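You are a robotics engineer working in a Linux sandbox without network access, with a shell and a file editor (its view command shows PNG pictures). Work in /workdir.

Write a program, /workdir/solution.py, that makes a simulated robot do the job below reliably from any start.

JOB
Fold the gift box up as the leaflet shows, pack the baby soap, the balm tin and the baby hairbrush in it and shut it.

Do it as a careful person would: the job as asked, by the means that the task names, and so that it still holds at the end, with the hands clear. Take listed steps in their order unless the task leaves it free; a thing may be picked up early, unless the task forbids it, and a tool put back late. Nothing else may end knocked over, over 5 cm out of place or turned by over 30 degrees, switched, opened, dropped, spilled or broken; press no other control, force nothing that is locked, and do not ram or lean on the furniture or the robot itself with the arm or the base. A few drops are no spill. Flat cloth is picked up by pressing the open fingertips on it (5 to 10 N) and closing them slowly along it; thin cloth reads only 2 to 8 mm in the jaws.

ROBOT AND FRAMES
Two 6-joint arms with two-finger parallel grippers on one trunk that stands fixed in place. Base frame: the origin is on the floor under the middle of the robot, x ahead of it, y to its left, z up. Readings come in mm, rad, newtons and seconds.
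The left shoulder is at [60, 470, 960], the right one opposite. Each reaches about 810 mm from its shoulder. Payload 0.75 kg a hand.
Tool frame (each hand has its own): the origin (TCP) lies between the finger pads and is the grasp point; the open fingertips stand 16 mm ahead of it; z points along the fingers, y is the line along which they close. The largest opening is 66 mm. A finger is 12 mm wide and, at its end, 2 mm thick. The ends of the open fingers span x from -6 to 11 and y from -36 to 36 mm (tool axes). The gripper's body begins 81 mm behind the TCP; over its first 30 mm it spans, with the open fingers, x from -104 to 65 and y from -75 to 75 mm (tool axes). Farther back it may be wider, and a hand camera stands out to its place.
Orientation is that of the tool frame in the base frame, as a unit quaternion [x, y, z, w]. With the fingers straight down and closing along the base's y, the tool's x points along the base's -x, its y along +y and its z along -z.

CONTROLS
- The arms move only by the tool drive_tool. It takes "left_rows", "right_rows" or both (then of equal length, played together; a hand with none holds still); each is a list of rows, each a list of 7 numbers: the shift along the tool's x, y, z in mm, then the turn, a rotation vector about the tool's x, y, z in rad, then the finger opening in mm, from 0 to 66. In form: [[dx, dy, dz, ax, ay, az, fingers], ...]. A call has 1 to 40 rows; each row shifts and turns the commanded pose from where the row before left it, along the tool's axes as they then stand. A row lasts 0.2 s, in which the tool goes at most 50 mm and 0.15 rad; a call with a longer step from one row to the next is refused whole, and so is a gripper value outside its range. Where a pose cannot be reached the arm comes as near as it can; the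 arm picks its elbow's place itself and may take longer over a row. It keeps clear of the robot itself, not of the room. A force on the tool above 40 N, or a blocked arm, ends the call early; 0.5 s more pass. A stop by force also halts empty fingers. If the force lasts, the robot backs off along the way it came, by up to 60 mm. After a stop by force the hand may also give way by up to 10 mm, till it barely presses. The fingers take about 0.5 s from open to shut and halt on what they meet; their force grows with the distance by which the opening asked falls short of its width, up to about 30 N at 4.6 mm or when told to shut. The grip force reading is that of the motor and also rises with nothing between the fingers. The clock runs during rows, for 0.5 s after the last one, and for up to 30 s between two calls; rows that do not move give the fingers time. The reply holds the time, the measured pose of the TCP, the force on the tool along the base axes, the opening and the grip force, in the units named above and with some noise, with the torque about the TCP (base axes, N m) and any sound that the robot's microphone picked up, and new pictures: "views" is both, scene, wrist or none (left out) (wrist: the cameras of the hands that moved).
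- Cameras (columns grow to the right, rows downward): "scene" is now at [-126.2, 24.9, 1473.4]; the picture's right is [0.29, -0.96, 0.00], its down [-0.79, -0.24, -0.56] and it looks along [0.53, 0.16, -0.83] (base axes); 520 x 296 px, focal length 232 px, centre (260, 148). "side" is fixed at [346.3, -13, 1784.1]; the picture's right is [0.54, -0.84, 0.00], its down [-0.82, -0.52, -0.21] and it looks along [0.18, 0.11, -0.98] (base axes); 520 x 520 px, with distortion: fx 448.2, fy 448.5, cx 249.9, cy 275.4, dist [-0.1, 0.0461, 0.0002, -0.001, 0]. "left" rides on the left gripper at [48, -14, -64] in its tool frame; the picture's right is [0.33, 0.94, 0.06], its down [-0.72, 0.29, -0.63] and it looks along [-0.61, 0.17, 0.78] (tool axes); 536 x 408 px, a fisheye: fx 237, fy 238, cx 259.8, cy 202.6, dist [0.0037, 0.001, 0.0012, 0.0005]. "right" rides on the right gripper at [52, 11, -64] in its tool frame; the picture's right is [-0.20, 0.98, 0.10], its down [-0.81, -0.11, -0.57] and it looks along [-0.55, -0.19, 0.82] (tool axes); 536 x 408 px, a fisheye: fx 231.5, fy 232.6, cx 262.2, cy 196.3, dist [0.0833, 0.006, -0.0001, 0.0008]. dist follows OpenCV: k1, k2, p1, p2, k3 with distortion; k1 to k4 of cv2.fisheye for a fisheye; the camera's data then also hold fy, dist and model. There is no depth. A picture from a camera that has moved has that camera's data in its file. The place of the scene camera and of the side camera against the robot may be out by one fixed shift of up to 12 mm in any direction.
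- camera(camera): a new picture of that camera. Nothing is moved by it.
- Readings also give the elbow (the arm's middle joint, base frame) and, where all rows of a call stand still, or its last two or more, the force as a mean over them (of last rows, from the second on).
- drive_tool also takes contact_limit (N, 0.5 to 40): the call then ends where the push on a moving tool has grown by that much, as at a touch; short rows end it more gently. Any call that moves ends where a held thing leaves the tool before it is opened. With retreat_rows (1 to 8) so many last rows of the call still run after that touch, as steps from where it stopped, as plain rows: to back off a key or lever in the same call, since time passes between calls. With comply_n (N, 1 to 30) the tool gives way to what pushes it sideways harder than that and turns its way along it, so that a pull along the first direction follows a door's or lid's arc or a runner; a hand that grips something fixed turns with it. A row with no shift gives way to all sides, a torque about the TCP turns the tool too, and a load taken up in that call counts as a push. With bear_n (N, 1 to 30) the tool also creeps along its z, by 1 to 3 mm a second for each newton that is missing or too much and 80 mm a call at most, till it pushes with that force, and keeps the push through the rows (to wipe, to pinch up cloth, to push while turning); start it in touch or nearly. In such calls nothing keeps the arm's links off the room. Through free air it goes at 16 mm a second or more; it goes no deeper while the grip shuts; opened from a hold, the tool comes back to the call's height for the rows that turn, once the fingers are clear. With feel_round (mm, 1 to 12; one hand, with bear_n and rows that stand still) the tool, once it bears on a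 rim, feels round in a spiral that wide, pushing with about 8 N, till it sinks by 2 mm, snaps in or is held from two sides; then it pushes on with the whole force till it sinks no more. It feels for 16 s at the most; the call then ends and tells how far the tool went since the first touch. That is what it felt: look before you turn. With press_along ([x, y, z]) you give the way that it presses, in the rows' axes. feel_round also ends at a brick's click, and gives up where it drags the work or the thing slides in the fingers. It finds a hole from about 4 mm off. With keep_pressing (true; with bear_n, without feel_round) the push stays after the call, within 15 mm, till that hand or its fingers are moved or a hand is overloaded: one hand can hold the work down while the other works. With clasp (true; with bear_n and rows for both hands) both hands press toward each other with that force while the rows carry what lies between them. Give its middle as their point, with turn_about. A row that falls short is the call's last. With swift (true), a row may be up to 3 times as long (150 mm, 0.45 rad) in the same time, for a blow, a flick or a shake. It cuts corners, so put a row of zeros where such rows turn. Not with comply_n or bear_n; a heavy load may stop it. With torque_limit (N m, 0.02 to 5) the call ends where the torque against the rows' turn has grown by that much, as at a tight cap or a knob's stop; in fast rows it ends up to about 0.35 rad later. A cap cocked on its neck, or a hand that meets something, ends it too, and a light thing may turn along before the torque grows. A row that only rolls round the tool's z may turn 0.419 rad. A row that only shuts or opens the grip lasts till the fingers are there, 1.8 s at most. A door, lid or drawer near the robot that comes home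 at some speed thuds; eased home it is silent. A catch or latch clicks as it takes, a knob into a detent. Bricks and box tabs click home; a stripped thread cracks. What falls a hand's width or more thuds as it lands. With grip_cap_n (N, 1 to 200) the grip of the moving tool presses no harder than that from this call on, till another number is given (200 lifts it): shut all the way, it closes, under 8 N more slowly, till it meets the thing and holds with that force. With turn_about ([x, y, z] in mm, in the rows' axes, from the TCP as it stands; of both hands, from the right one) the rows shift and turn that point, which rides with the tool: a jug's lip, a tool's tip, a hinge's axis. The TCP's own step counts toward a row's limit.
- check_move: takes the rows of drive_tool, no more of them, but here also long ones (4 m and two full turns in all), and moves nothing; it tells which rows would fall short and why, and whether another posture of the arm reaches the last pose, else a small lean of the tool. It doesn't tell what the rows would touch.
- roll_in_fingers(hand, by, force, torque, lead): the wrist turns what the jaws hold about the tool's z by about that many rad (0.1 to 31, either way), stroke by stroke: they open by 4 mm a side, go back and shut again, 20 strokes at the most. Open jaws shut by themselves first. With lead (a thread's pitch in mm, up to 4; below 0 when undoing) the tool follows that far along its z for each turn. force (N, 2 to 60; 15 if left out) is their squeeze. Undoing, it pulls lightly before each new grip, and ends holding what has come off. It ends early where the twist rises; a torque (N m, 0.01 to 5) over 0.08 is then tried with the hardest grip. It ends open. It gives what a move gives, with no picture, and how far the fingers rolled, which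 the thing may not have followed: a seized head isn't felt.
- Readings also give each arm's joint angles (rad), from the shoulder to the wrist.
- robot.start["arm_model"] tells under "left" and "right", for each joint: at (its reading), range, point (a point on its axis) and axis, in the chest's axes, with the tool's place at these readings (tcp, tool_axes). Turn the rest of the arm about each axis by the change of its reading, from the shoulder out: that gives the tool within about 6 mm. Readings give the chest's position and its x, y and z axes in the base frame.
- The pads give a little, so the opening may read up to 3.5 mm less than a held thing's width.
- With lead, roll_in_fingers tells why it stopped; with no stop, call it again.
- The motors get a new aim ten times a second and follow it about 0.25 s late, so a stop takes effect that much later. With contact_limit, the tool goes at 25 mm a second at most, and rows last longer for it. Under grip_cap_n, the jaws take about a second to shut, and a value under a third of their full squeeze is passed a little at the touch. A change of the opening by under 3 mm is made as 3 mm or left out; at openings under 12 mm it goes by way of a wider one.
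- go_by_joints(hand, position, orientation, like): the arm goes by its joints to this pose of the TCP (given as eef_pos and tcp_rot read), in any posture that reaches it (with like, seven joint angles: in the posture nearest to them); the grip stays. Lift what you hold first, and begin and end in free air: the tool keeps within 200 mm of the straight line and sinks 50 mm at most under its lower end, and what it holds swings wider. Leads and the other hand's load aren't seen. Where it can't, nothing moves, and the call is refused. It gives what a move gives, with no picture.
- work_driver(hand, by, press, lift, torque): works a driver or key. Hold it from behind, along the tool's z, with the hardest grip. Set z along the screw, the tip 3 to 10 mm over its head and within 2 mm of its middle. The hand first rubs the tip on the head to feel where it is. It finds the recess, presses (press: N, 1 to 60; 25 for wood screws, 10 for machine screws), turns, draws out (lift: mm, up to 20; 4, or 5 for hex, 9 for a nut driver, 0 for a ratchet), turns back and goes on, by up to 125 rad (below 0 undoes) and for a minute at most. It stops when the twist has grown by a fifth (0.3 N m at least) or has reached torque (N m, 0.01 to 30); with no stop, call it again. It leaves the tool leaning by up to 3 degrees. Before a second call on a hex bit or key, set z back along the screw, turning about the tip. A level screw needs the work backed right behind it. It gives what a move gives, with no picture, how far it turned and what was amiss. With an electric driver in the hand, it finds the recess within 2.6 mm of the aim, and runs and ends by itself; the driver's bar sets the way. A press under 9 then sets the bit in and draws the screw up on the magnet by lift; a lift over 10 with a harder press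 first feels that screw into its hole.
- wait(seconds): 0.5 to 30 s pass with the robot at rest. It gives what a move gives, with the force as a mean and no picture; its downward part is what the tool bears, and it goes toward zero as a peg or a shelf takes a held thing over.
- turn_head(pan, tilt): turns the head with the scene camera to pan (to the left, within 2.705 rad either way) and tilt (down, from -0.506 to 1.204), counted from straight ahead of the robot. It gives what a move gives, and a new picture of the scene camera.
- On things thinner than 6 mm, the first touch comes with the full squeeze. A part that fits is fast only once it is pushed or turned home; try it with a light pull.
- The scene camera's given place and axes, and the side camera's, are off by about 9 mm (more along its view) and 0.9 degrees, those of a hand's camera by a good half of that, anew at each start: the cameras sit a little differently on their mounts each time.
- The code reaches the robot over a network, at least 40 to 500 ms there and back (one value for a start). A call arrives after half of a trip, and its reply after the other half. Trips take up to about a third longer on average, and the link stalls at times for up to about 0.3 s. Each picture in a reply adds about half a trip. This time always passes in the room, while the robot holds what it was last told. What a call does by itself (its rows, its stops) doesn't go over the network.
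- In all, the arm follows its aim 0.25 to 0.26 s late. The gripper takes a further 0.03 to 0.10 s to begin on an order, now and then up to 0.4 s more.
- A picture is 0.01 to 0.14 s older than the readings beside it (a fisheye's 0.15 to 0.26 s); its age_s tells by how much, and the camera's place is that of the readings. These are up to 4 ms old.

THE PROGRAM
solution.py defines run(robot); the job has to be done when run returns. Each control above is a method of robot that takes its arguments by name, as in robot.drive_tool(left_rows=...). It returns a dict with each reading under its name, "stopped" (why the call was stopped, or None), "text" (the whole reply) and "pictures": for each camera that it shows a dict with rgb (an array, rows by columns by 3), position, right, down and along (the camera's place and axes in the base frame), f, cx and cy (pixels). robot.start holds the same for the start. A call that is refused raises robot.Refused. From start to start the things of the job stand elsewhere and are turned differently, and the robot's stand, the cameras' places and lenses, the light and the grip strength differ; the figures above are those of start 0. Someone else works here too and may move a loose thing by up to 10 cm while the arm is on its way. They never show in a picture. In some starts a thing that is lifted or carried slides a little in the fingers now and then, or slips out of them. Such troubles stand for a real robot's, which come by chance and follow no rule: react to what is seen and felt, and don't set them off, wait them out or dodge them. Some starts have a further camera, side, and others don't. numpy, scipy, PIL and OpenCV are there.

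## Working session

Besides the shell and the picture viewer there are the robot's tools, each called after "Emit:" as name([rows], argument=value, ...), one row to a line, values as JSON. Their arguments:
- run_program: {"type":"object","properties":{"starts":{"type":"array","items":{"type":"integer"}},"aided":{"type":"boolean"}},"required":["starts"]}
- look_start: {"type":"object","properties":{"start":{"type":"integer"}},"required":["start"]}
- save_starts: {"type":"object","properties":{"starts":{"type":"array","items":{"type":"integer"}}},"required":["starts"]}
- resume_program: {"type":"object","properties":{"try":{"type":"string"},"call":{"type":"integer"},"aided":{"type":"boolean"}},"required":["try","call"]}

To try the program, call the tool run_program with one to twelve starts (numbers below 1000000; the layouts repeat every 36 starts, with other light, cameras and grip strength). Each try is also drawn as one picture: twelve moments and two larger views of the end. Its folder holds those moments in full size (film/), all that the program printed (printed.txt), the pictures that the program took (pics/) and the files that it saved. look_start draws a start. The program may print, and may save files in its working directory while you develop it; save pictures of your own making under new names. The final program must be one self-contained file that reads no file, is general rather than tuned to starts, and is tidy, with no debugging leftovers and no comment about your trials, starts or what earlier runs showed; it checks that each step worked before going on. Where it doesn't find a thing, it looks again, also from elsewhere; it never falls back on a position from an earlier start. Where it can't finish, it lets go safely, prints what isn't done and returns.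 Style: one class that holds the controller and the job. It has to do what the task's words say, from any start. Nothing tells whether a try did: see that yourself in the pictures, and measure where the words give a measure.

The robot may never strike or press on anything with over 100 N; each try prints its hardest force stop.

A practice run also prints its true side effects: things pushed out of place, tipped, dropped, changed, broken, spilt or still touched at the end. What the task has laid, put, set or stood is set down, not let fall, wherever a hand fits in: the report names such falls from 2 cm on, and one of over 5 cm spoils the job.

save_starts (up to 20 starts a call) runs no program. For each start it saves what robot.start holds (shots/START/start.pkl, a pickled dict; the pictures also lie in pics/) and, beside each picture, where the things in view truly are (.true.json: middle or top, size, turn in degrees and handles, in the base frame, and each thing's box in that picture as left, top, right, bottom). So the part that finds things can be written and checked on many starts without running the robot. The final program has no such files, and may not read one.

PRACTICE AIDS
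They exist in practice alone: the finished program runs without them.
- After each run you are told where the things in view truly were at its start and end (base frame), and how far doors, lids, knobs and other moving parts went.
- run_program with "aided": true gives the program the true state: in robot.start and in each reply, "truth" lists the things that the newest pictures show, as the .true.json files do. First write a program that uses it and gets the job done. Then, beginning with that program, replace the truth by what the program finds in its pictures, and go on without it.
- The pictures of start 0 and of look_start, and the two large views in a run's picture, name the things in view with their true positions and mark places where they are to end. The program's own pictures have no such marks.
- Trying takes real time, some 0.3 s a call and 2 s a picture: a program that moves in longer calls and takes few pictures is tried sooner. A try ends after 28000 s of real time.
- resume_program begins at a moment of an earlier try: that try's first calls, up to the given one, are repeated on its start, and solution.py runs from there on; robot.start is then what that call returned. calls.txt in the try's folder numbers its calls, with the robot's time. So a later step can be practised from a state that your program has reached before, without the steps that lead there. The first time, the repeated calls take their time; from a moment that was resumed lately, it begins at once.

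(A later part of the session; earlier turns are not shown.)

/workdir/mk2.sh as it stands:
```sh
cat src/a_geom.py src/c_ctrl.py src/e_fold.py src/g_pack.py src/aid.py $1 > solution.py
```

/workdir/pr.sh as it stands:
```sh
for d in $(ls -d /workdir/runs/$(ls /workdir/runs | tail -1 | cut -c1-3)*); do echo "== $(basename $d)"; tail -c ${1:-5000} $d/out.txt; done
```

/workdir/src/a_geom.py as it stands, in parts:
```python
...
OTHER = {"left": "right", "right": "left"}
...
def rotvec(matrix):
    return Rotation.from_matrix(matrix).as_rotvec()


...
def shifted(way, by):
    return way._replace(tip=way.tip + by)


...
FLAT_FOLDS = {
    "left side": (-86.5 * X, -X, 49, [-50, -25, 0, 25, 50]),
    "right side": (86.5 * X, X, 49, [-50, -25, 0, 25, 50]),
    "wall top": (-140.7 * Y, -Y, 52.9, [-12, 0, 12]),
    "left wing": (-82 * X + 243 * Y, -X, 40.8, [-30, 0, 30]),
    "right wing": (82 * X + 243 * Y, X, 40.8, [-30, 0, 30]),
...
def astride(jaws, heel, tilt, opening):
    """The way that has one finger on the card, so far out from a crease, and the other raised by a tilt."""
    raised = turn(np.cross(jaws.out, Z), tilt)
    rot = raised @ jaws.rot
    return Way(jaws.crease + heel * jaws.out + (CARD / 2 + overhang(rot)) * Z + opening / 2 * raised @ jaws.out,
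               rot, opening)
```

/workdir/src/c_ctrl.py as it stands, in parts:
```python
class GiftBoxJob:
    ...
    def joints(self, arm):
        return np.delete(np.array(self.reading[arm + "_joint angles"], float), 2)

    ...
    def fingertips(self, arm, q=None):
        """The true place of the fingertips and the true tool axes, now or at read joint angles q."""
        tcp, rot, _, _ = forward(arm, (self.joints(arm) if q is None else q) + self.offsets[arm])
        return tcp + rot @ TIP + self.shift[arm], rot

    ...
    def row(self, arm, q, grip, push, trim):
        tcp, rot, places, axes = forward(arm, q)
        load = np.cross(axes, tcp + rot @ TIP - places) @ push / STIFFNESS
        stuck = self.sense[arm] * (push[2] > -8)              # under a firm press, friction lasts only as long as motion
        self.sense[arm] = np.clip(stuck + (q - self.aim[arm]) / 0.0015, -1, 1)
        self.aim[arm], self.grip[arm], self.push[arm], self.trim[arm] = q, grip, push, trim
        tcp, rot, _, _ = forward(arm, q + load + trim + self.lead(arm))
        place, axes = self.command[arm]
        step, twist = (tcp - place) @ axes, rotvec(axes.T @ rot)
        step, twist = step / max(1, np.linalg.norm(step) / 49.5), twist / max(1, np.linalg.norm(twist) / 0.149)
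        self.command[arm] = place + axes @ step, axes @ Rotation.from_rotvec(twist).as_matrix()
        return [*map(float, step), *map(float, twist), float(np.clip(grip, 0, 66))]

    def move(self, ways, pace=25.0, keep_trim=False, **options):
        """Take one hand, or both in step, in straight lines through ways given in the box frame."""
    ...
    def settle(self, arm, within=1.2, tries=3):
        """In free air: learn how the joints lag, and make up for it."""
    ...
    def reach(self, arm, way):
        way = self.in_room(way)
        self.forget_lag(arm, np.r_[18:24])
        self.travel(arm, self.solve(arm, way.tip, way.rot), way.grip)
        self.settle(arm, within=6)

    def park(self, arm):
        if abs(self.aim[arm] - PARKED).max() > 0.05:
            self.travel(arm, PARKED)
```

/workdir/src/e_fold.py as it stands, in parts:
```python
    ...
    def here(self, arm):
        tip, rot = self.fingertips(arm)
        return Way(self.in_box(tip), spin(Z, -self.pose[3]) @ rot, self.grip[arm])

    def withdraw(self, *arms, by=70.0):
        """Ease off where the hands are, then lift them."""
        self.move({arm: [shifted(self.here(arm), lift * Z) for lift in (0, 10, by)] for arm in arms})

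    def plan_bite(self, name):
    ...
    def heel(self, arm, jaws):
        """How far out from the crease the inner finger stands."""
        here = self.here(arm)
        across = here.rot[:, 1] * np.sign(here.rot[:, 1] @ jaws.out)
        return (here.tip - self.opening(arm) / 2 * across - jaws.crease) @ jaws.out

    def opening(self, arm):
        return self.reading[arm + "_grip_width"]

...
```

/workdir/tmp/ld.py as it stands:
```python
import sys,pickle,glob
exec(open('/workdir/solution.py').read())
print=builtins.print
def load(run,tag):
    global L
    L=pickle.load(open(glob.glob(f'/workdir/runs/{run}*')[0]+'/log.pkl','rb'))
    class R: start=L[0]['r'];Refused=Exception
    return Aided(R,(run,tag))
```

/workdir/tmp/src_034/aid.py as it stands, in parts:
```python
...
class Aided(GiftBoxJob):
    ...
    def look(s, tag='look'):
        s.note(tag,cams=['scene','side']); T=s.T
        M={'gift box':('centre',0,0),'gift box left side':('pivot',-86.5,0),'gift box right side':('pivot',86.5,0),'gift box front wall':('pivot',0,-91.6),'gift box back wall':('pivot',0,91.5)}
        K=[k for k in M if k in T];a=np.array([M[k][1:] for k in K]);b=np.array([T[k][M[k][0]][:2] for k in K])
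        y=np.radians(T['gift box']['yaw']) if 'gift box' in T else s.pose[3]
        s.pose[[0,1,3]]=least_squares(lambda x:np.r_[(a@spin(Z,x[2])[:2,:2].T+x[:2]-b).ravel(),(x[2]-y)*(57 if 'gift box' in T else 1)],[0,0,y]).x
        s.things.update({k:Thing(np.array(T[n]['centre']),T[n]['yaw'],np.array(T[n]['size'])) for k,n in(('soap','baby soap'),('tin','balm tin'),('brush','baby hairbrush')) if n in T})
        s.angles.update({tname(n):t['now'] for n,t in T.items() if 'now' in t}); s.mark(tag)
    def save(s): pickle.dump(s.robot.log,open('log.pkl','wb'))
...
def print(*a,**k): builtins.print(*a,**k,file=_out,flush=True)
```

Emit:
run_program(starts=[6], aided=true)

```text
start 6: the program ran to its end; ended at 124 s after 69 calls; force stops 0; side effects: none; picture: runs/047_start6/film.png
truly, at the start (base frame, mm): gift box middle [440.0, 76.0, 746.0], turned -24.0 degrees; baby soap middle [308.0, -125.0, 756.0], turned 122.0 degrees; gift box inside top [441.0, 77.0, 747.0], turned -24.0 degrees; balm tin middle [457.0, -188.0, 755.0], turned 37.0 degrees; baby hairbrush middle [615.0, -53.0, 754.0], turned -53.0 degrees; gift box left side middle [339.0, 122.0, 746.0], turned to 0.0 degrees (shut 90.0, open 0.0); gift box left back ear middle [386.0, 227.0, 746.0], turned to 0.0 degrees (shut 90.0, open 0.0); gift box left front ear middle [290.0, 15.0, 746.0], turned to -0.0 degrees (shut 90.0, open 0.0); gift box inner wall middle [369.0, -80.0, 746.0], turned to 0.0 degrees (shut 90.0, open 0.0); gift box wall top middle [380.0, -55.0, 746.0], turned to -0.0 degrees (shut 90.0, open 0.0); gift box back wall middle [488.0, 182.0, 746.0], turned to -0.0 degrees (shut 90.0, open 0.0); gift box front wall middle [392.0, -30.0, 746.0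], turned to -0.0 degrees (shut 90.0, open 0.0); gift box right front ear middle [493.0, -77.0, 746.0], turned to -0.0 degrees (shut 90.0, open 0.0); gift box left lid wing middle [443.0, 328.0, 746.0], turned to 0.0 degrees (shut 90.0, open 0.0); gift box right side middle [541.0, 30.0, 746.0], turned to 0.0 degrees (shut 90.0, open 0.0); gift box lid middle [533.0, 283.0, 746.0], turned to 0.0 degrees (shut 90.0, open 0.0)
truly, at the end (base frame, mm): gift box middle [455.0, 75.0, 746.0], turned -22.0 degrees; baby soap middle [308.0, -125.0, 756.0], turned 122.0 degrees; gift box inside top [456.0, 76.0, 747.0], turned -22.0 degrees; balm tin middle [457.0, -188.0, 755.0], turned 37.0 degrees; baby hairbrush middle [615.0, -53.0, 754.0], turned -53.0 degrees; gift box lid flap middle [579.0, 384.0, 750.0], turned to 11.1 degrees (shut 90.0, open 0.0); gift box lid middle [540.0, 286.0, 746.0], turned to 0.1 degrees (shut 90.0, open 0.0); gift box left lid wing middle [447.0, 326.0, 746.0], turned to 0.2 degrees (shut 90.0, open 0.0); gift box right lid wing middle [635.0, 251.0, 746.0], turned to 0.1 degrees (shut 90.0, open 0.0); gift box back wall middle [499.0, 183.0, 746.0], turned to -0.1 degrees (shut 90.0, open 0.0); gift box left back ear middle [395.0, 223.0, 746.0], turned to 0.0 degrees (shut 90.0, open 0.0); gift box right back ear middle [601.0, 141.0, 746.0], turned to 0.0 degrees (shut 90.0, open 0.0); leaflet middle [852.0, 156.0, 877.0], turned -101.0 degrees; gift box left side middle [352.0, 116.0, 746.0], turned to 0.0 degrees (shut 90.0, open 0.0); gift box right side middle [559.0, 34.0, 746.0], turned to 0.0 degrees (shut 90.0, open 0.0)
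truly, parts that move: gift box left side turns from 90 (shut) to 0 (open) degrees: 0 at the start, 0 to 0.2 on the way, 0 at the end; gift box left back ear turns from 90 (shut) to 0 (open) degrees: 0 at the start, 0 to 0 on the way, 0 at the end; gift box left front ear turns from 90 (shut) to 0 (open) degrees: -0 at the start, -0 to -0 on the way, 0 at the end; gift box inner wall turns from 90 (shut) to 0 (open) degrees: 0 at the start, 0 to 0 on the way, -0 at the end; gift box wall top turns from 90 (shut) to 0 (open) degrees: -0 at the start, -0 to -0 on the way, -0 at the end; gift box back wall turns from 90 (shut) to 0 (open) degrees: -0 at the start, -0.1 to -0 on the way, -0.1 at the end; gift box front wall turns from 90 (shut) to 0 (open) degrees: -0 at the start, -0 to -0 on the way, 0 at the end; gift box right front ear turns from 90 (shut) to 0 (open) degrees: -0 at the start, -0 to -0 on the way, 0 at the end
```

```bash
cd /workdir && sh pr.sh 8000
```

```text
== 047_start6
#2 0 
right side right [-0.    0.5  -0.87] [ 0.   -0.87 -0.5 ] 13 23 2 1.5 
  t-2.3 a-0.0 w60.1 g6 v2.5 F18 
  t-2.6 a0.0 w48.0 g3 v2.3 F24
#14 look box(-6,1,0,-2,t0)
left side left [ 0.   -0.26 -0.97] [-0.   -0.97  0.26] 13 23 2 1.5 
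  t-2.1 a-0.0 w61.9 g9 v2.4 F24 
  t-2.4 a0.2 w52.8 g6 v2.5 F22 
  t-2.6 a0.1 w48.6 g3 v2.4 F21
#30 look box(16,6,0,5,t0)
left wing left [ 0.  0. -1.] [-0.  1.  0.] 13 23 2 1.5 
  t-2.5 a-99.0 w60.2 g9 v-37.7 F18 
  t-2.5 a-99.0 w57.9 g6 v-37.7 F18 
  t-2.5 a-99.0 w56.8 g7 v-37.8 F19 
  t-0.0 a-99.0 w56.7 g6 v-40.3 F16 
  t12.0 a-99.0 w40.3 g2 v-50.2 F11
#48 look box(3,-1,0,-1,t0)
flap left [ 0.  0. -1.] [-1.  0.  0.] 13 23 2 1.5 
  t-2.4 a-99.0 w61.9 g7 v-39.0 F21 
  t-2.7 a-99.0 w58.5 g6 v-38.9 F22 
  t-2.8 a-99.0 w55.6 g6 v-38.9 F22 
  t-0.2 a-99.0 w55.2 g8 v-41.5 F24 
  t12.6 a-99.0 w54.0 g12 v-55.2 F21 
  t23.5 a-99.0 w41.2 g0 v-64.2 F20
#69 look flap=11 
```

```bash
cd /workdir && cat > x.py <<'E'
def test(self,name,steps,want=25,inw=0,pace=1.2):
    arm,(_,_,jaws)=self.plan_bite(name);out=jaws.out;width=FLAT_FOLDS[name][2]
    level=astride(jaws,width-62,steps[0][0],66);press=want
    self.park(OTHER[arm]);self.reach(arm,shifted(level,70*Z));self.move({arm:[shifted(level,6*Z)]});self.settle(arm)
    self.move({arm:[level,level._replace(push=-press*Z)]},pace=3);o=[];lc=None
    for tilt,cap,n in steps:
        press+=0.6*(want-self.reading[arm+'_force'][2])
        way=astride(jaws,self.heel(arm,jaws),tilt,self.opening(arm)-(3 if not o else 0))._replace(grip=width-1,push=-press*Z-inw*out)
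        self.move({arm:[way]*n},pace=pace if tilt>1 else 1.5,**({'grip_cap_n':cap} if cap!=lc else {}));lc=cap
        w=self.opening(arm);o.append('%.1f/%.0f/F%.0f'%(w,self.reading[arm+'_gripper_force'],self.reading[arm+'_force'][2]))
        if w<width+.5: break
    print(name,arm,'sway%.0f'%np.degrees(np.arccos(-jaws.rot[2,2])),'q5=%.1f'%self.joints(arm)[4],*o)
    self.move({arm:[self.here(arm)._replace(grip=66.)]*3},grip_cap_n=200);self.withdraw(arm);self.look()
def run(robot):
    j=Aided(robot)
    try:
        j.look('0')
        for n in('right side','left side','left wing','right wing','flap'):
            try: test(j,n,[(-2.6,9,4),(0.5,9,1),(6,12,1),(15,14,1),(24,14,1)],inw=3,pace=.35)
            except Setback as e: print(n,e)
    except Exception as e: print(repr(e))
    finally: j.save()
E
sh mk2.sh x.py
```

```text
(no output)
```

Emit:
run_program(starts=[6,26], aided=true)

```text
start 6: the program ran to its end; ended at 134 s after 56 calls; force stops 0; side effects: none; picture: runs/048_start6/film.png
truly, at the start (base frame, mm): gift box middle [440.0, 76.0, 746.0], turned -24.0 degrees; baby soap middle [308.0, -125.0, 756.0], turned 122.0 degrees; gift box inside top [441.0, 77.0, 747.0], turned -24.0 degrees; balm tin middle [457.0, -188.0, 755.0], turned 37.0 degrees; baby hairbrush middle [615.0, -53.0, 754.0], turned -53.0 degrees; gift box left side middle [339.0, 122.0, 746.0], turned to 0.0 degrees (shut 90.0, open 0.0); gift box left back ear middle [386.0, 227.0, 746.0], turned to 0.0 degrees (shut 90.0, open 0.0); gift box left front ear middle [290.0, 15.0, 746.0], turned to -0.0 degrees (shut 90.0, open 0.0); gift box inner wall middle [369.0, -80.0, 746.0], turned to 0.0 degrees (shut 90.0, open 0.0); gift box wall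 top middle [380.0, -55.0, 746.0], turned to -0.0 degrees (shut 90.0, open 0.0); gift box back wall middle [488.0, 182.0, 746.0], turned to -0.0 degrees (shut 90.0, open 0.0); gift box front wall middle [392.0, -30.0, 746.0], turned to -0.0 degrees (shut 90.0, open 0.0); gift box right front ear middle [493.0, -77.0, 746.0], turned to -0.0 degrees (shut 90.0, open 0.0); gift box left lid wing middle [443.0, 328.0, 746.0], turned to 0.0 degrees (shut 90.0, open 0.0); gift box right side middle [541.0, 30.0, 746.0], turned to 0.0 degrees (shut 90.0, open 0.0); gift box lid middle [533.0, 283.0, 746.0], turned to 0.0 degrees (shut 90.0, open 0.0)
truly, at the end (base frame, mm): gift box middle [441.0, 68.0, 746.0], turned -26.0 degrees; baby soap middle [308.0, -127.0, 756.0], turned 123.0 degrees; gift box inside top [441.0, 70.0, 747.0], turned -26.0 degrees; balm tin middle [457.0, -188.0, 755.0], turned 37.0 degrees; baby hairbrush middle [615.0, -53.0, 754.0], turned -53.0 degrees; gift box lid flap middle [585.0, 368.0, 750.0], turned to 13.2 degrees (shut 90.0, open 0.0); gift box lid middle [539.0, 273.0, 746.0], turned to 0.0 degrees (shut 90.0, open 0.0); gift box left lid wing middle [450.0, 320.0, 751.0], turned to 14.4 degrees (shut 90.0, open 0.0); gift box right lid wing middle [632.0, 232.0, 746.0], turned to 0.1 degrees (shut 90.0, open 0.0); gift box back wall middle [491.0, 173.0, 746.0], turned to -0.0 degrees (shut 90.0, open 0.0); gift box left back ear middle [391.0, 221.0, 750.0], turned to 0.1 degrees (shut 90.0, open 0.0); gift box right back ear middle [591.0, 124.0, 746.0], turned to 0.0 degrees (shut 90.0, open 0.0); leaflet middle [852.0, 156.0, 877.0], turned -101.0 degrees; gift box left side middle [341.0, 117.0, 750.0], turned to 10.1 degrees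 (shut 90.0, open 0.0); gift box right side middle [541.0, 20.0, 746.0], turned to 0.2 degrees (shut 90.0, open 0.0)
truly, parts that move: gift box left side turns from 90 (shut) to 0 (open) degrees: 0 at the start, 0 to 29.4 on the way, 10.1 at the end; gift box left back ear turns from 90 (shut) to 0 (open) degrees: 0 at the start, 0 to 0.1 on the way, 0.1 at the end; gift box left front ear turns from 90 (shut) to 0 (open) degrees: -0 at the start, -0 to -0 on the way, 0 at the end; gift box inner wall turns from 90 (shut) to 0 (open) degrees: 0 at the start, 0 to 0 on the way, 0 at the end; gift box wall top turns from 90 (shut) to 0 (open) degrees: -0 at the start, -0 to -0 on the way, 0 at the end; gift box back wall turns from 90 (shut) to 0 (open) degrees: -0 at the start, -0.1 to -0 on the way, -0 at the end; gift box front wall turns from 90 (shut) to 0 (open) degrees: -0 at the start, -0 to 0.1 on the way, 0 at the end; gift box right front ear turns from 90 (shut) to 0 (open) degrees: -0 at the start, -0 to -0 on the way, 0 at the end

start 26: the program ran to its end; ended at 150 s after 64 calls; force stops 0; side effects: none; picture: runs/048_start26/film.png
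truly, at the start (base frame, mm): gift box middle [392.0, 60.0, 737.0], turned 5.0 degrees; baby soap middle [384.0, -190.0, 747.0], turned -95.0 degrees; gift box inside top [392.0, 62.0, 739.0], turned 5.0 degrees; balm tin middle [253.0, -188.0, 747.0], turned -15.0 degrees; baby hairbrush middle [520.0, -233.0, 746.0], turned 85.0 degrees; gift box left side middle [281.0, 51.0, 737.0], turned to 0.0 degrees (shut 90.0, open 0.0); gift box front wall middle [402.0, -56.0, 737.0], turned to -0.0 degrees (shut 90.0, open 0.0); gift box left front ear middle [291.0, -66.0, 737.0], turned to -0.0 degrees (shut 90.0, open 0.0); gift box back wall middle [383.0, 176.0, 737.0], turned to -0.0 degrees (shut 90.0, open 0.0); gift box left back ear middle [272.0, 167.0, 737.0], turned to 0.0 degrees (shut 90.0, open 0.0); gift box wall top middle [404.0, -83.0, 737.0], turned to -0.0 degrees (shut 90.0, open 0.0); gift box right side middle [503.0, 69.0, 737.0], turned to 0.0 degrees (shut 90.0, open 0.0); gift box inner wall middle [406.0, -111.0, 737.0], turned to 0.0 degrees (shut 90.0, open 0.0); gift box right front ear middle [513.0, -48.0, 737.0], turned to -0.0 degrees (shut 90.0, open 0.0); gift box right back ear middle [493.0, 185.0, 737.0], turned to 0.0 degrees (shut 90.0, open 0.0); gift box lid middle [374.0, 287.0, 737.0], turned to 0.0 degrees (shut 90.0, open 0.0)
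truly, at the end (base frame, mm): gift box middle [381.0, 64.0, 737.0], turned 6.0 degrees; baby soap middle [384.0, -190.0, 747.0], turned -95.0 degrees; gift box inside top [381.0, 65.0, 739.0], turned 6.0 degrees; balm tin middle [253.0, -188.0, 747.0], turned -15.0 degrees; baby hairbrush middle [520.0, -233.0, 746.0], turned 85.0 degrees; gift box lid flap middle [344.0, 395.0, 743.0], turned to 15.0 degrees (shut 90.0, open 0.0); gift box lid middle [356.0, 289.0, 737.0], turned to 0.0 degrees (shut 90.0, open 0.0); gift box left lid wing middle [255.0, 282.0, 737.0], turned to 0.3 degrees (shut 90.0, open 0.0); gift box right lid wing middle [456.0, 304.0, 740.0], turned to 9.0 degrees (shut 90.0, open 0.0); gift box back wall middle [368.0, 179.0, 737.0], turned to -0.0 degrees (shut 90.0, open 0.0); gift box left back ear middle [258.0, 166.0, 742.0], turned to 0.1 degrees (shut 90.0, open 0.0); gift box right back ear middle [478.0, 191.0, 739.0], turned to 0.0 degrees (shut 90.0, open 0.0); gift box left side middle [271.0, 51.0, 742.0], turned to 10.8 degrees (shut 90.0, open 0.0); gift box right side middle [491.0, 76.0, 739.0], turned to 3.8 degrees (shut 90.0, open 0.0); gift box front wall middle [394.0, -52.0, 737.0], turned to 0.0 degrees (shut 90.0, open 0.0)
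truly, parts that move: gift box left side turns from 90 (shut) to 0 (open) degrees: 0 at the start, 0 to 32.1 on the way, 10.8 at the end; gift box front wall turns from 90 (shut) to 0 (open) degrees: -0 at the start, -0 to 0.1 on the way, 0 at the end; gift box left front ear turns from 90 (shut) to 0 (open) degrees: -0 at the start, -0 to -0 on the way, 0 at the end; gift box back wall turns from 90 (shut) to 0 (open) degrees: -0 at the start, -0.1 to -0 on the way, -0 at the end; gift box left back ear turns from 90 (shut) to 0 (open) degrees: 0 at the start, 0 to 0.1 on the way, 0.1 at the end; gift box wall top turns from 90 (shut) to 0 (open) degrees: -0 at the start, -0 to -0 on the way, 0 at the end; gift box right side turns from 90 (shut) to 0 (open) degrees: 0 at the start, 0 to 19.1 on the way, 3.8 at the end; gift box inner wall turns from 90 (shut) to 0 (open) degrees: 0 at the start, 0 to 0 on the way, 0 at the end
```

```bash
cd /workdir && sh pr.sh 8000
```

```text
== 048_start26
#2 0 
right side left sway15 q5=0.5 60.8/6/F24 60.8/6/F26 60.0/10/F27 58.4/12/F26 48.0/0/F20
#18 look Rside=4 box(-4,1,-0,0,t0)
left side right sway15 q5=1.1 61.6/6/F21 61.2/9/F24 60.8/10/F25 60.0/12/F26 58.4/12/F30
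#33 look Lside=11 
left wing out of reach
right wing left sway0 q5=0.5 61.2/6/F21 60.4/8/F26 60.0/10/F29 58.4/12/F24 39.6/0/F23
#49 look Rwing=9 box(-6,1,-0,1,t0)
flap left sway0 q5=0.9 61.6/9/F22 61.6/8/F30 60.8/10/F30 59.6/13/F22 57.6/11/F26
#64 look flap=15 box(0,2,-0,-0,t0)
== 048_start6
#2 0 
right side right sway30 q5=0.4 59.9/8/F22 59.1/9/F31 58.8/10/F29 46.5/0/F19
#17 look box(-4,-4,0,-2,t0)
left side left sway15 q5=1.3 63.7/7/F31 60.1/8/F20 59.7/10/F23 58.8/12/F23 54.3/12/F27
#30 look Lside=10 box(5,-2,0,-0,t0)
left wing left sway0 q5=1.4 59.1/7/F24 59.0/6/F23 58.4/10/F26 57.3/12/F23 55.5/13/F26
#43 look Lwing=14 box(4,-1,0,-0,t0)
right wing out of reach
flap left sway0 q5=1.1 60.5/6/F28 60.2/9/F25 59.8/10/F22 57.6/11/F25 46.5/8/F20
#56 look flap=13 
```

```bash
cd /workdir && export OMP_NUM_THREADS=1; cat > tmp/ty.py <<'E'
exec(open('/workdir/tmp/ld.py').read())
for run,tag,a0,a1 in (('048_start26','0',6,62),('048_start6','0',6,28),('044','look',6,42),('046','0',6,26)):
    j=load(run,tag);o=[]
    for i in range(a0,min(len(L),a1)):
        for a,c in L[i].get('cmd',{}).items():
            if c['push'][2]>-10: continue
            j.reading=L[i]['r'];R=j.fingertips(a)[1];Ra=j.fingertips(a,c['aim'])[1]
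            e=np.degrees(rotvec(Ra.T@R));o.append('%d:w%.0f yaw%.1f'%(i,j.opening(a),e[2])+(' q(%.2f,%.2f) d(%.0f,%.0f,%.0f)'%(*c['aim'][3:5],*(1e3*(j.joints(a)-c['aim'])[3:])) if run[:3]=='048' else ''))
    print(run,*o,sep='\n' if run[:3]=='048' else '; ')
E
python3 tmp/ty.py
```

```text
048_start26
9:w66 yaw0.5 q(0.34,1.10) d(-6,10,-3)
10:w61 yaw0.5 q(0.34,1.09) d(-5,7,-6)
11:w61 yaw0.1 q(0.31,1.02) d(8,14,-10)
12:w60 yaw-0.1 q(0.24,0.88) d(8,17,-7)
13:w58 yaw-0.5 q(0.09,0.68) d(15,12,-8)
14:w48 yaw-0.3 q(-0.21,0.50) d(19,12,-11)
24:w66 yaw0.7 q(0.18,0.57) d(6,-3,8)
25:w62 yaw0.4 q(0.18,0.57) d(7,-2,3)
26:w61 yaw-0.7 q(0.24,0.62) d(-4,-12,-9)
27:w61 yaw-0.8 q(0.33,0.73) d(-4,-11,-12)
28:w60 yaw-1.0 q(0.44,0.92) d(-3,-16,-16)
29:w58 yaw-1.1 q(0.53,1.11) d(-7,-12,-18)
40:w66 yaw0.2 q(0.10,0.96) d(-6,-1,-1)
41:w61 yaw0.1 q(0.10,0.96) d(-6,1,-0)
42:w60 yaw0.1 q(0.07,0.89) d(1,6,-6)
43:w60 yaw-0.1 q(-0.01,0.77) d(6,7,-9)
44:w58 yaw-0.2 q(-0.23,0.59) d(16,6,-14)
45:w40 yaw-0.0 q(-0.65,0.45) d(26,10,-20)
55:w65 yaw0.5 q(0.16,0.54) d(-4,-9,-4)
56:w62 yaw0.5 q(0.16,0.54) d(-0,-11,-15)
57:w62 yaw0.4 q(0.05,0.58) d(5,-16,-14)
58:w61 yaw0.3 q(-0.10,0.65) d(7,-17,-16)
59:w60 yaw0.5 q(-0.27,0.79) d(12,-20,-25)
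60:w58 yaw0.4 q(-0.37,0.95) d(11,-18,-21)
048_start6
9:w66 yaw-0.9 q(0.40,0.65) d(10,-7,-26)
10:w60 yaw-0.8 q(0.40,0.65) d(8,-3,-26)
11:w59 yaw2.5 q(0.33,0.60) d(30,11,9)
12:w59 yaw2.5 q(0.20,0.52) d(18,9,22)
13:w46 yaw1.6 q(-0.12,0.42) d(19,9,11)
21:w66 yaw-0.6 q(0.43,0.67) d(7,-3,1)
22:w64 yaw-0.5 q(0.43,0.67) d(4,-0,3)
23:w60 yaw0.0 q(0.41,0.75) d(5,-21,-7)
24:w60 yaw0.2 q(0.38,0.89) d(2,-18,-7)
25:w59 yaw0.6 q(0.36,1.13) d(-4,-21,-8)
26:w54 yaw0.7 q(0.35,1.36) d(-5,-16,-13)
044; 7:w65 yaw-1.5; 8:w59 yaw-1.2; 10:w59 yaw-1.5; 12:w58 yaw-1.7; 14:w58 yaw-1.7; 16:w58 yaw-1.6; 18:w58 yaw-1.7; 20:w58 yaw-1.8; 22:w58 yaw-1.9; 24:w58 yaw-1.8; 26:w58 yaw-2.0; 28:w57 yaw-2.0; 30:w57 yaw-1.8; 32:w57 yaw-1.9; 34:w56 yaw-1.9; 36:w56 yaw-1.9; 38:w55 yaw-2.0; 40:w52 yaw-0.9
046; 9:w66 yaw-0.2; 10:w65 yaw-0.4; 12:w58 yaw-1.2; 14:w58 yaw1.9; 16:w58 yaw2.0; 18:w58 yaw2.0; 20:w58 yaw2.2; 22:w57 yaw2.4; 24:w48 yaw2.2
```

```bash
cd /workdir && python3 - <<'E'
s=open('src/c_ctrl.py').read()
s=s.replace("""        self.sense[arm] = np.clip(stuck + (q - self.aim[arm]) / 0.0015, -1, 1)
""","""        self.sense[arm] = np.clip(stuck + (q - self.aim[arm]) / 0.0015, -1, 1)
        if push[2] < -8:
            self.sense[arm][1:3] = np.maximum(self.sense[arm][1:3], 0)
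""")
open('src/c_ctrl.py','w').write(s)
s=open('x.py').read()
s=s.replace("('right side','left side','left wing','right wing','flap')","('right side','right wing')").replace("pace=.35","pace=.7")
open('x.py','w').write(s)
E
sh mk2.sh x.py
```

```text
(no output)
```

Emit:
run_program(starts=[6,26,32], aided=true)

```text
start 6: the program ran to its end; ended at 31 s after 16 calls; force stops 0; side effects: none; picture: runs/049_start6/film.png
truly, at the start (base frame, mm): gift box middle [440.0, 76.0, 746.0], turned -24.0 degrees; baby soap middle [308.0, -125.0, 756.0], turned 122.0 degrees; gift box inside top [441.0, 77.0, 747.0], turned -24.0 degrees; balm tin middle [457.0, -188.0, 755.0], turned 37.0 degrees; baby hairbrush middle [615.0, -53.0, 754.0], turned -53.0 degrees; gift box left side middle [339.0, 122.0, 746.0], turned to 0.0 degrees (shut 90.0, open 0.0); gift box left back ear middle [386.0, 227.0, 746.0], turned to 0.0 degrees (shut 90.0, open 0.0); gift box left front ear middle [290.0, 15.0, 746.0], turned to -0.0 degrees (shut 90.0, open 0.0); gift box inner wall middle [369.0, -80.0, 746.0], turned to 0.0 degrees (shut 90.0, open 0.0); gift box wall top middle [380.0, -55.0, 746.0], turned to -0.0 degrees (shut 90.0, open 0.0); gift box back wall middle [488.0, 182.0, 746.0], turned to -0.0 degrees (shut 90.0, open 0.0); gift box front wall middle [392.0, -30.0, 746.0], turned to -0.0 degrees (shut 90.0, open 0.0); gift box right front ear middle [493.0, -77.0, 746.0], turned to -0.0 degrees (shut 90.0, open 0.0); gift box left lid wing middle [443.0, 328.0, 746.0], turned to 0.0 degrees (shut 90.0, open 0.0); gift box right side middle [541.0, 30.0, 746.0], turned to 0.0 degrees (shut 90.0, open 0.0); gift box lid middle [533.0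, 283.0, 746.0], turned to 0.0 degrees (shut 90.0, open 0.0)
truly, at the end (base frame, mm): gift box middle [437.0, 74.0, 746.0], turned -25.0 degrees; baby soap middle [308.0, -125.0, 756.0], turned 122.0 degrees; gift box inside top [438.0, 76.0, 747.0], turned -25.0 degrees; balm tin middle [457.0, -188.0, 755.0], turned 37.0 degrees; baby hairbrush middle [615.0, -53.0, 754.0], turned -53.0 degrees; gift box right side middle [538.0, 27.0, 747.0], turned to 3.1 degrees (shut 90.0, open 0.0); gift box right front ear middle [489.0, -79.0, 747.0], turned to 0.0 degrees (shut 90.0, open 0.0); gift box front wall middle [388.0, -32.0, 746.0], turned to 0.1 degrees (shut 90.0, open 0.0); gift box wall top middle [377.0, -57.0, 746.0], turned to -0.0 degrees (shut 90.0, open 0.0); gift box inner wall middle [365.0, -82.0, 746.0], turned to -0.0 degrees (shut 90.0, open 0.0); gift box right back ear middle [587.0, 132.0, 747.0], turned to 0.0 degrees (shut 90.0, open 0.0); gift box back wall middle [486.0, 179.0, 746.0], turned to -0.0 degrees (shut 90.0, open 0.0); gift box left side middle [337.0, 121.0, 746.0], turned to 0.0 degrees (shut 90.0, open 0.0); gift box left front ear middle [287.0, 14.0, 746.0], turned to 0.0 degrees (shut 90.0, open 0.0); gift box left back ear middle [385.0, 226.0, 746.0], turned to 0.0 degrees (shut 90.0, open 0.0); gift box right lid wing middle [626.0, 241.0, 746.0], turned to 0.0 degrees (shut 90.0, open 0.0)
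truly, parts that move: gift box left side turns from 90 (shut) to 0 (open) degrees: 0 at the start, 0 to 0 on the way, 0 at the end; gift box left back ear turns from 90 (shut) to 0 (open) degrees: 0 at the start, 0 to 0 on the way, 0 at the end; gift box left front ear turns from 90 (shut) to 0 (open) degrees: -0 at the start, -0 to -0 on the way, 0 at the end; gift box inner wall turns from 90 (shut) to 0 (open) degrees: 0 at the start, 0 to 0 on the way, -0 at the end; gift box wall top turns from 90 (shut) to 0 (open) degrees: -0 at the start, -0 to -0 on the way, -0 at the end; gift box back wall turns from 90 (shut) to 0 (open) degrees: -0 at the start, -0 to -0 on the way, -0 at the end; gift box front wall turns from 90 (shut) to 0 (open) degrees: -0 at the start, -0 to 0.1 on the way, 0.1 at the end; gift box right front ear turns from 90 (shut) to 0 (open) degrees: -0 at the start, -0 to -0 on the way, 0 at the end

start 26: the program ran to its end; ended at 62 s after 31 calls; force stops 0; side effects: none; picture: runs/049_start26/film.png
truly, at the start (base frame, mm): gift box middle [392.0, 60.0, 737.0], turned 5.0 degrees; baby soap middle [384.0, -190.0, 747.0], turned -95.0 degrees; gift box inside top [392.0, 62.0, 739.0], turned 5.0 degrees; balm tin middle [253.0, -188.0, 747.0], turned -15.0 degrees; baby hairbrush middle [520.0, -233.0, 746.0], turned 85.0 degrees; gift box left side middle [281.0, 51.0, 737.0], turned to 0.0 degrees (shut 90.0, open 0.0); gift box front wall middle [402.0, -56.0, 737.0], turned to -0.0 degrees (shut 90.0, open 0.0); gift box left front ear middle [291.0, -66.0, 737.0], turned to -0.0 degrees (shut 90.0, open 0.0); gift box back wall middle [383.0, 176.0, 737.0], turned to -0.0 degrees (shut 90.0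, open 0.0); gift box left back ear middle [272.0, 167.0, 737.0], turned to 0.0 degrees (shut 90.0, open 0.0); gift box wall top middle [404.0, -83.0, 737.0], turned to -0.0 degrees (shut 90.0, open 0.0); gift box right side middle [503.0, 69.0, 737.0], turned to 0.0 degrees (shut 90.0, open 0.0); gift box inner wall middle [406.0, -111.0, 737.0], turned to 0.0 degrees (shut 90.0, open 0.0); gift box right front ear middle [513.0, -48.0, 737.0], turned to -0.0 degrees (shut 90.0, open 0.0); gift box right back ear middle [493.0, 185.0, 737.0], turned to 0.0 degrees (shut 90.0, open 0.0); gift box lid middle [374.0, 287.0, 737.0], turned to 0.0 degrees (shut 90.0, open 0.0)
truly, at the end (base frame, mm): gift box middle [388.0, 61.0, 737.0], turned 5.0 degrees; baby soap middle [384.0, -190.0, 747.0], turned -95.0 degrees; gift box inside top [387.0, 63.0, 739.0], turned 5.0 degrees; balm tin middle [253.0, -188.0, 747.0], turned -15.0 degrees; baby hairbrush middle [520.0, -233.0, 746.0], turned 85.0 degrees; gift box right lid wing middle [466.0, 300.0, 742.0], turned to 15.2 degrees (shut 90.0, open 0.0); gift box lid middle [367.0, 288.0, 737.0], turned to 0.0 degrees (shut 90.0, open 0.0); gift box right back ear middle [487.0, 187.0, 742.0], turned to 0.0 degrees (shut 90.0, open 0.0); gift box back wall middle [377.0, 177.0, 737.0], turned to -0.0 degrees (shut 90.0, open 0.0); gift box lid flap middle [357.0, 394.0, 737.0], turned to 0.1 degrees (shut 90.0, open 0.0); gift box left lid wing middle [266.0, 282.0, 737.0], turned to 0.0 degrees (shut 90.0, open 0.0); gift box right side middle [498.0, 72.0, 742.0], turned to 10.8 degrees (shut 90.0, open 0.0); gift box left back ear middle [266.0, 166.0, 737.0], turned to 0.0 degrees (shut 90.0, open 0.0); gift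 box left side middle [277.0, 51.0, 737.0], turned to 0.0 degrees (shut 90.0, open 0.0); gift box right front ear middle [509.0, -45.0, 742.0], turned to 0.0 degrees (shut 90.0, open 0.0); gift box front wall middle [398.0, -54.0, 737.0], turned to 0.1 degrees (shut 90.0, open 0.0)
truly, parts that move: gift box left side turns from 90 (shut) to 0 (open) degrees: 0 at the start, 0 to 0 on the way, 0 at the end; gift box front wall turns from 90 (shut) to 0 (open) degrees: -0 at the start, -0 to 0.1 on the way, 0.1 at the end; gift box left front ear turns from 90 (shut) to 0 (open) degrees: -0 at the start, -0 to -0 on the way, -0 at the end; gift box back wall turns from 90 (shut) to 0 (open) degrees: -0 at the start, -0 to -0 on the way, -0 at the end; gift box left back ear turns from 90 (shut) to 0 (open) degrees: 0 at the start, 0 to 0 on the way, 0 at the end; gift box wall top turns from 90 (shut) to 0 (open) degrees: -0 at the start, -0 to -0 on the way, -0 at the end; gift box right side turns from 90 (shut) to 0 (open) degrees: 0 at the start, 0 to 32.2 on the way, 10.8 at the end; gift box inner wall turns from 90 (shut) to 0 (open) degrees: 0 at the start, 0 to 0 on the way, -0 at the end

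start 32: the program ran to its end; ended at 65 s after 32 calls; force stops 0; side effects: none; picture: runs/049_start32/film.png
truly, at the start (base frame, mm): gift box middle [457.0, 95.0, 740.0], turned 14.0 degrees; baby soap middle [346.0, -157.0, 750.0], turned 79.0 degrees; gift box inside top [457.0, 97.0, 741.0], turned 14.0 degrees; balm tin middle [319.0, -75.0, 748.0], turned 162.0 degrees; baby hairbrush middle [639.0, -236.0, 748.0], turned 158.0 degrees; gift box left side middle [349.0, 68.0, 740.0], turned to 0.0 degrees (shut 90.0, open 0.0); gift box left back ear middle [322.0, 181.0, 740.0], turned to 0.0 degrees (shut 90.0, open 0.0); gift box left front ear middle [378.0, -46.0, 740.0], turned to -0.0 degrees (shut 90.0, open 0.0); gift box inner wall middle [498.0, -72.0, 740.0], turned to 0.0 degrees (shut 90.0, open 0.0); gift box back wall middle [429.0, 208.0, 740.0], turned to -0.0 degrees (shut 90.0, open 0.0); gift box front wall middle [485.0, -18.0, 740.0], turned to -0.0 degrees (shut 90.0, open 0.0); gift box wall top middle [492.0, -45.0, 740.0], turned to -0.0 degrees (shut 90.0, open 0.0); gift box right side middle [565.0, 122.0, 740.0], turned to 0.0 degrees (shut 90.0, open 0.0); gift box left lid wing middle [304.0, 294.0, 740.0], turned to 0.0 degrees (shut 90.0, open 0.0); gift box lid middle [402.0, 315.0, 740.0], turned to 0.0 degrees (shut 90.0, open 0.0); gift box right back ear middle [537.0, 234.0, 740.0], turned to 0.0 degrees (shut 90.0, open 0.0)
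truly, at the end (base frame, mm): gift box middle [453.0, 94.0, 740.0], turned 16.0 degrees; baby soap middle [346.0, -157.0, 750.0], turned 79.0 degrees; gift box inside top [453.0, 95.0, 741.0], turned 16.0 degrees; balm tin middle [319.0, -75.0, 748.0], turned 162.0 degrees; baby hairbrush middle [639.0, -236.0, 748.0], turned 158.0 degrees; gift box right lid wing middle [488.0, 343.0, 745.0], turned to 15.1 degrees (shut 90.0, open 0.0); gift box lid middle [392.0, 313.0, 740.0], turned to 0.0 degrees (shut 90.0, open 0.0); gift box right back ear middle [528.0, 235.0, 745.0], turned to 0.0 degrees (shut 90.0, open 0.0); gift box lid flap middle [363.0, 415.0, 740.0], turned to 0.1 degrees (shut 90.0, open 0.0); gift box back wall middle [422.0, 206.0, 740.0], turned to -0.0 degrees (shut 90.0, open 0.0); gift box left lid wing middle [294.0, 289.0, 740.0], turned to 0.0 degrees (shut 90.0, open 0.0); gift box right side middle [560.0, 123.0, 745.0], turned to 11.6 degrees (shut 90.0, open 0.0); gift box left back ear middle [315.0, 175.0, 740.0], turned to 0.0 degrees (shut 90.0, open 0.0); gift box left side middle [346.0, 64.0, 740.0], turned to 0.0 degrees (shut 90.0, open 0.0); gift box right front ear middle [591.0, 10.0, 745.0], turned to 0.0 degrees (shut 90.0, open 0.0); gift box front wall middle [484.0, -18.0, 740.0], turned to 0.0 degrees (shut 90.0, open 0.0)
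truly, parts that move: gift box left side turns from 90 (shut) to 0 (open) degrees: 0 at the start, 0 to 0 on the way, 0 at the end; gift box left back ear turns from 90 (shut) to 0 (open) degrees: 0 at the start, 0 to 0 on the way, 0 at the end; gift box left front ear turns from 90 (shut) to 0 (open) degrees: -0 at the start, -0 to -0 on the way, -0 at the end; gift box inner wall turns from 90 (shut) to 0 (open) degrees: 0 at the start, 0 to 0 on the way, -0 at the end; gift box back wall turns from 90 (shut) to 0 (open) degrees: -0 at the start, -0 to 0.1 on the way, -0 at the end; gift box front wall turns from 90 (shut) to 0 (open) degrees: -0 at the start, -0 to -0 on the way, 0 at the end; gift box wall top turns from 90 (shut) to 0 (open) degrees: -0 at the start, -0 to -0 on the way, -0 at the end; gift box right side turns from 90 (shut) to 0 (open) degrees: 0 at the start, 0 to 33.4 on the way, 11.6 at the end
```

```bash
cd /workdir && sh pr.sh 8000
```

```text
== 049_start26
#2 0 
right side left sway15 q5=0.5 62.0/8/F23 61.6/7/F28 61.6/10/F22 60.4/12/F26 59.2/12/F28
#15 look Rside=11 box(-3,1,-0,0,t0)
right wing left sway0 q5=0.5 62.4/6/F26 62.0/10/F25 61.6/9/F25 60.0/13/F24 58.0/12/F26
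#31 look Rwing=15 
== 049_start32
#2 0 
right side left sway15 q5=0.4 61.3/7/F28 61.0/8/F25 60.5/10/F28 59.7/12/F25 58.3/13/F27
#17 look Rside=12 
right wing left sway15 q5=0.7 61.6/8/F20 61.3/8/F28 60.8/10/F27 59.4/13/F27 48.6/8/F16
#32 look Rwing=15 box(-3,-0,0,2,t0)
== 049_start6
#2 0 
right side right sway30 q5=0.4 61.9/6/F28 60.1/7/F28 59.5/10/F24 58.8/13/F31 47.7/0/F22
#16 look Rside=3 box(-2,-3,0,-1,t0)
right wing out of reach
```

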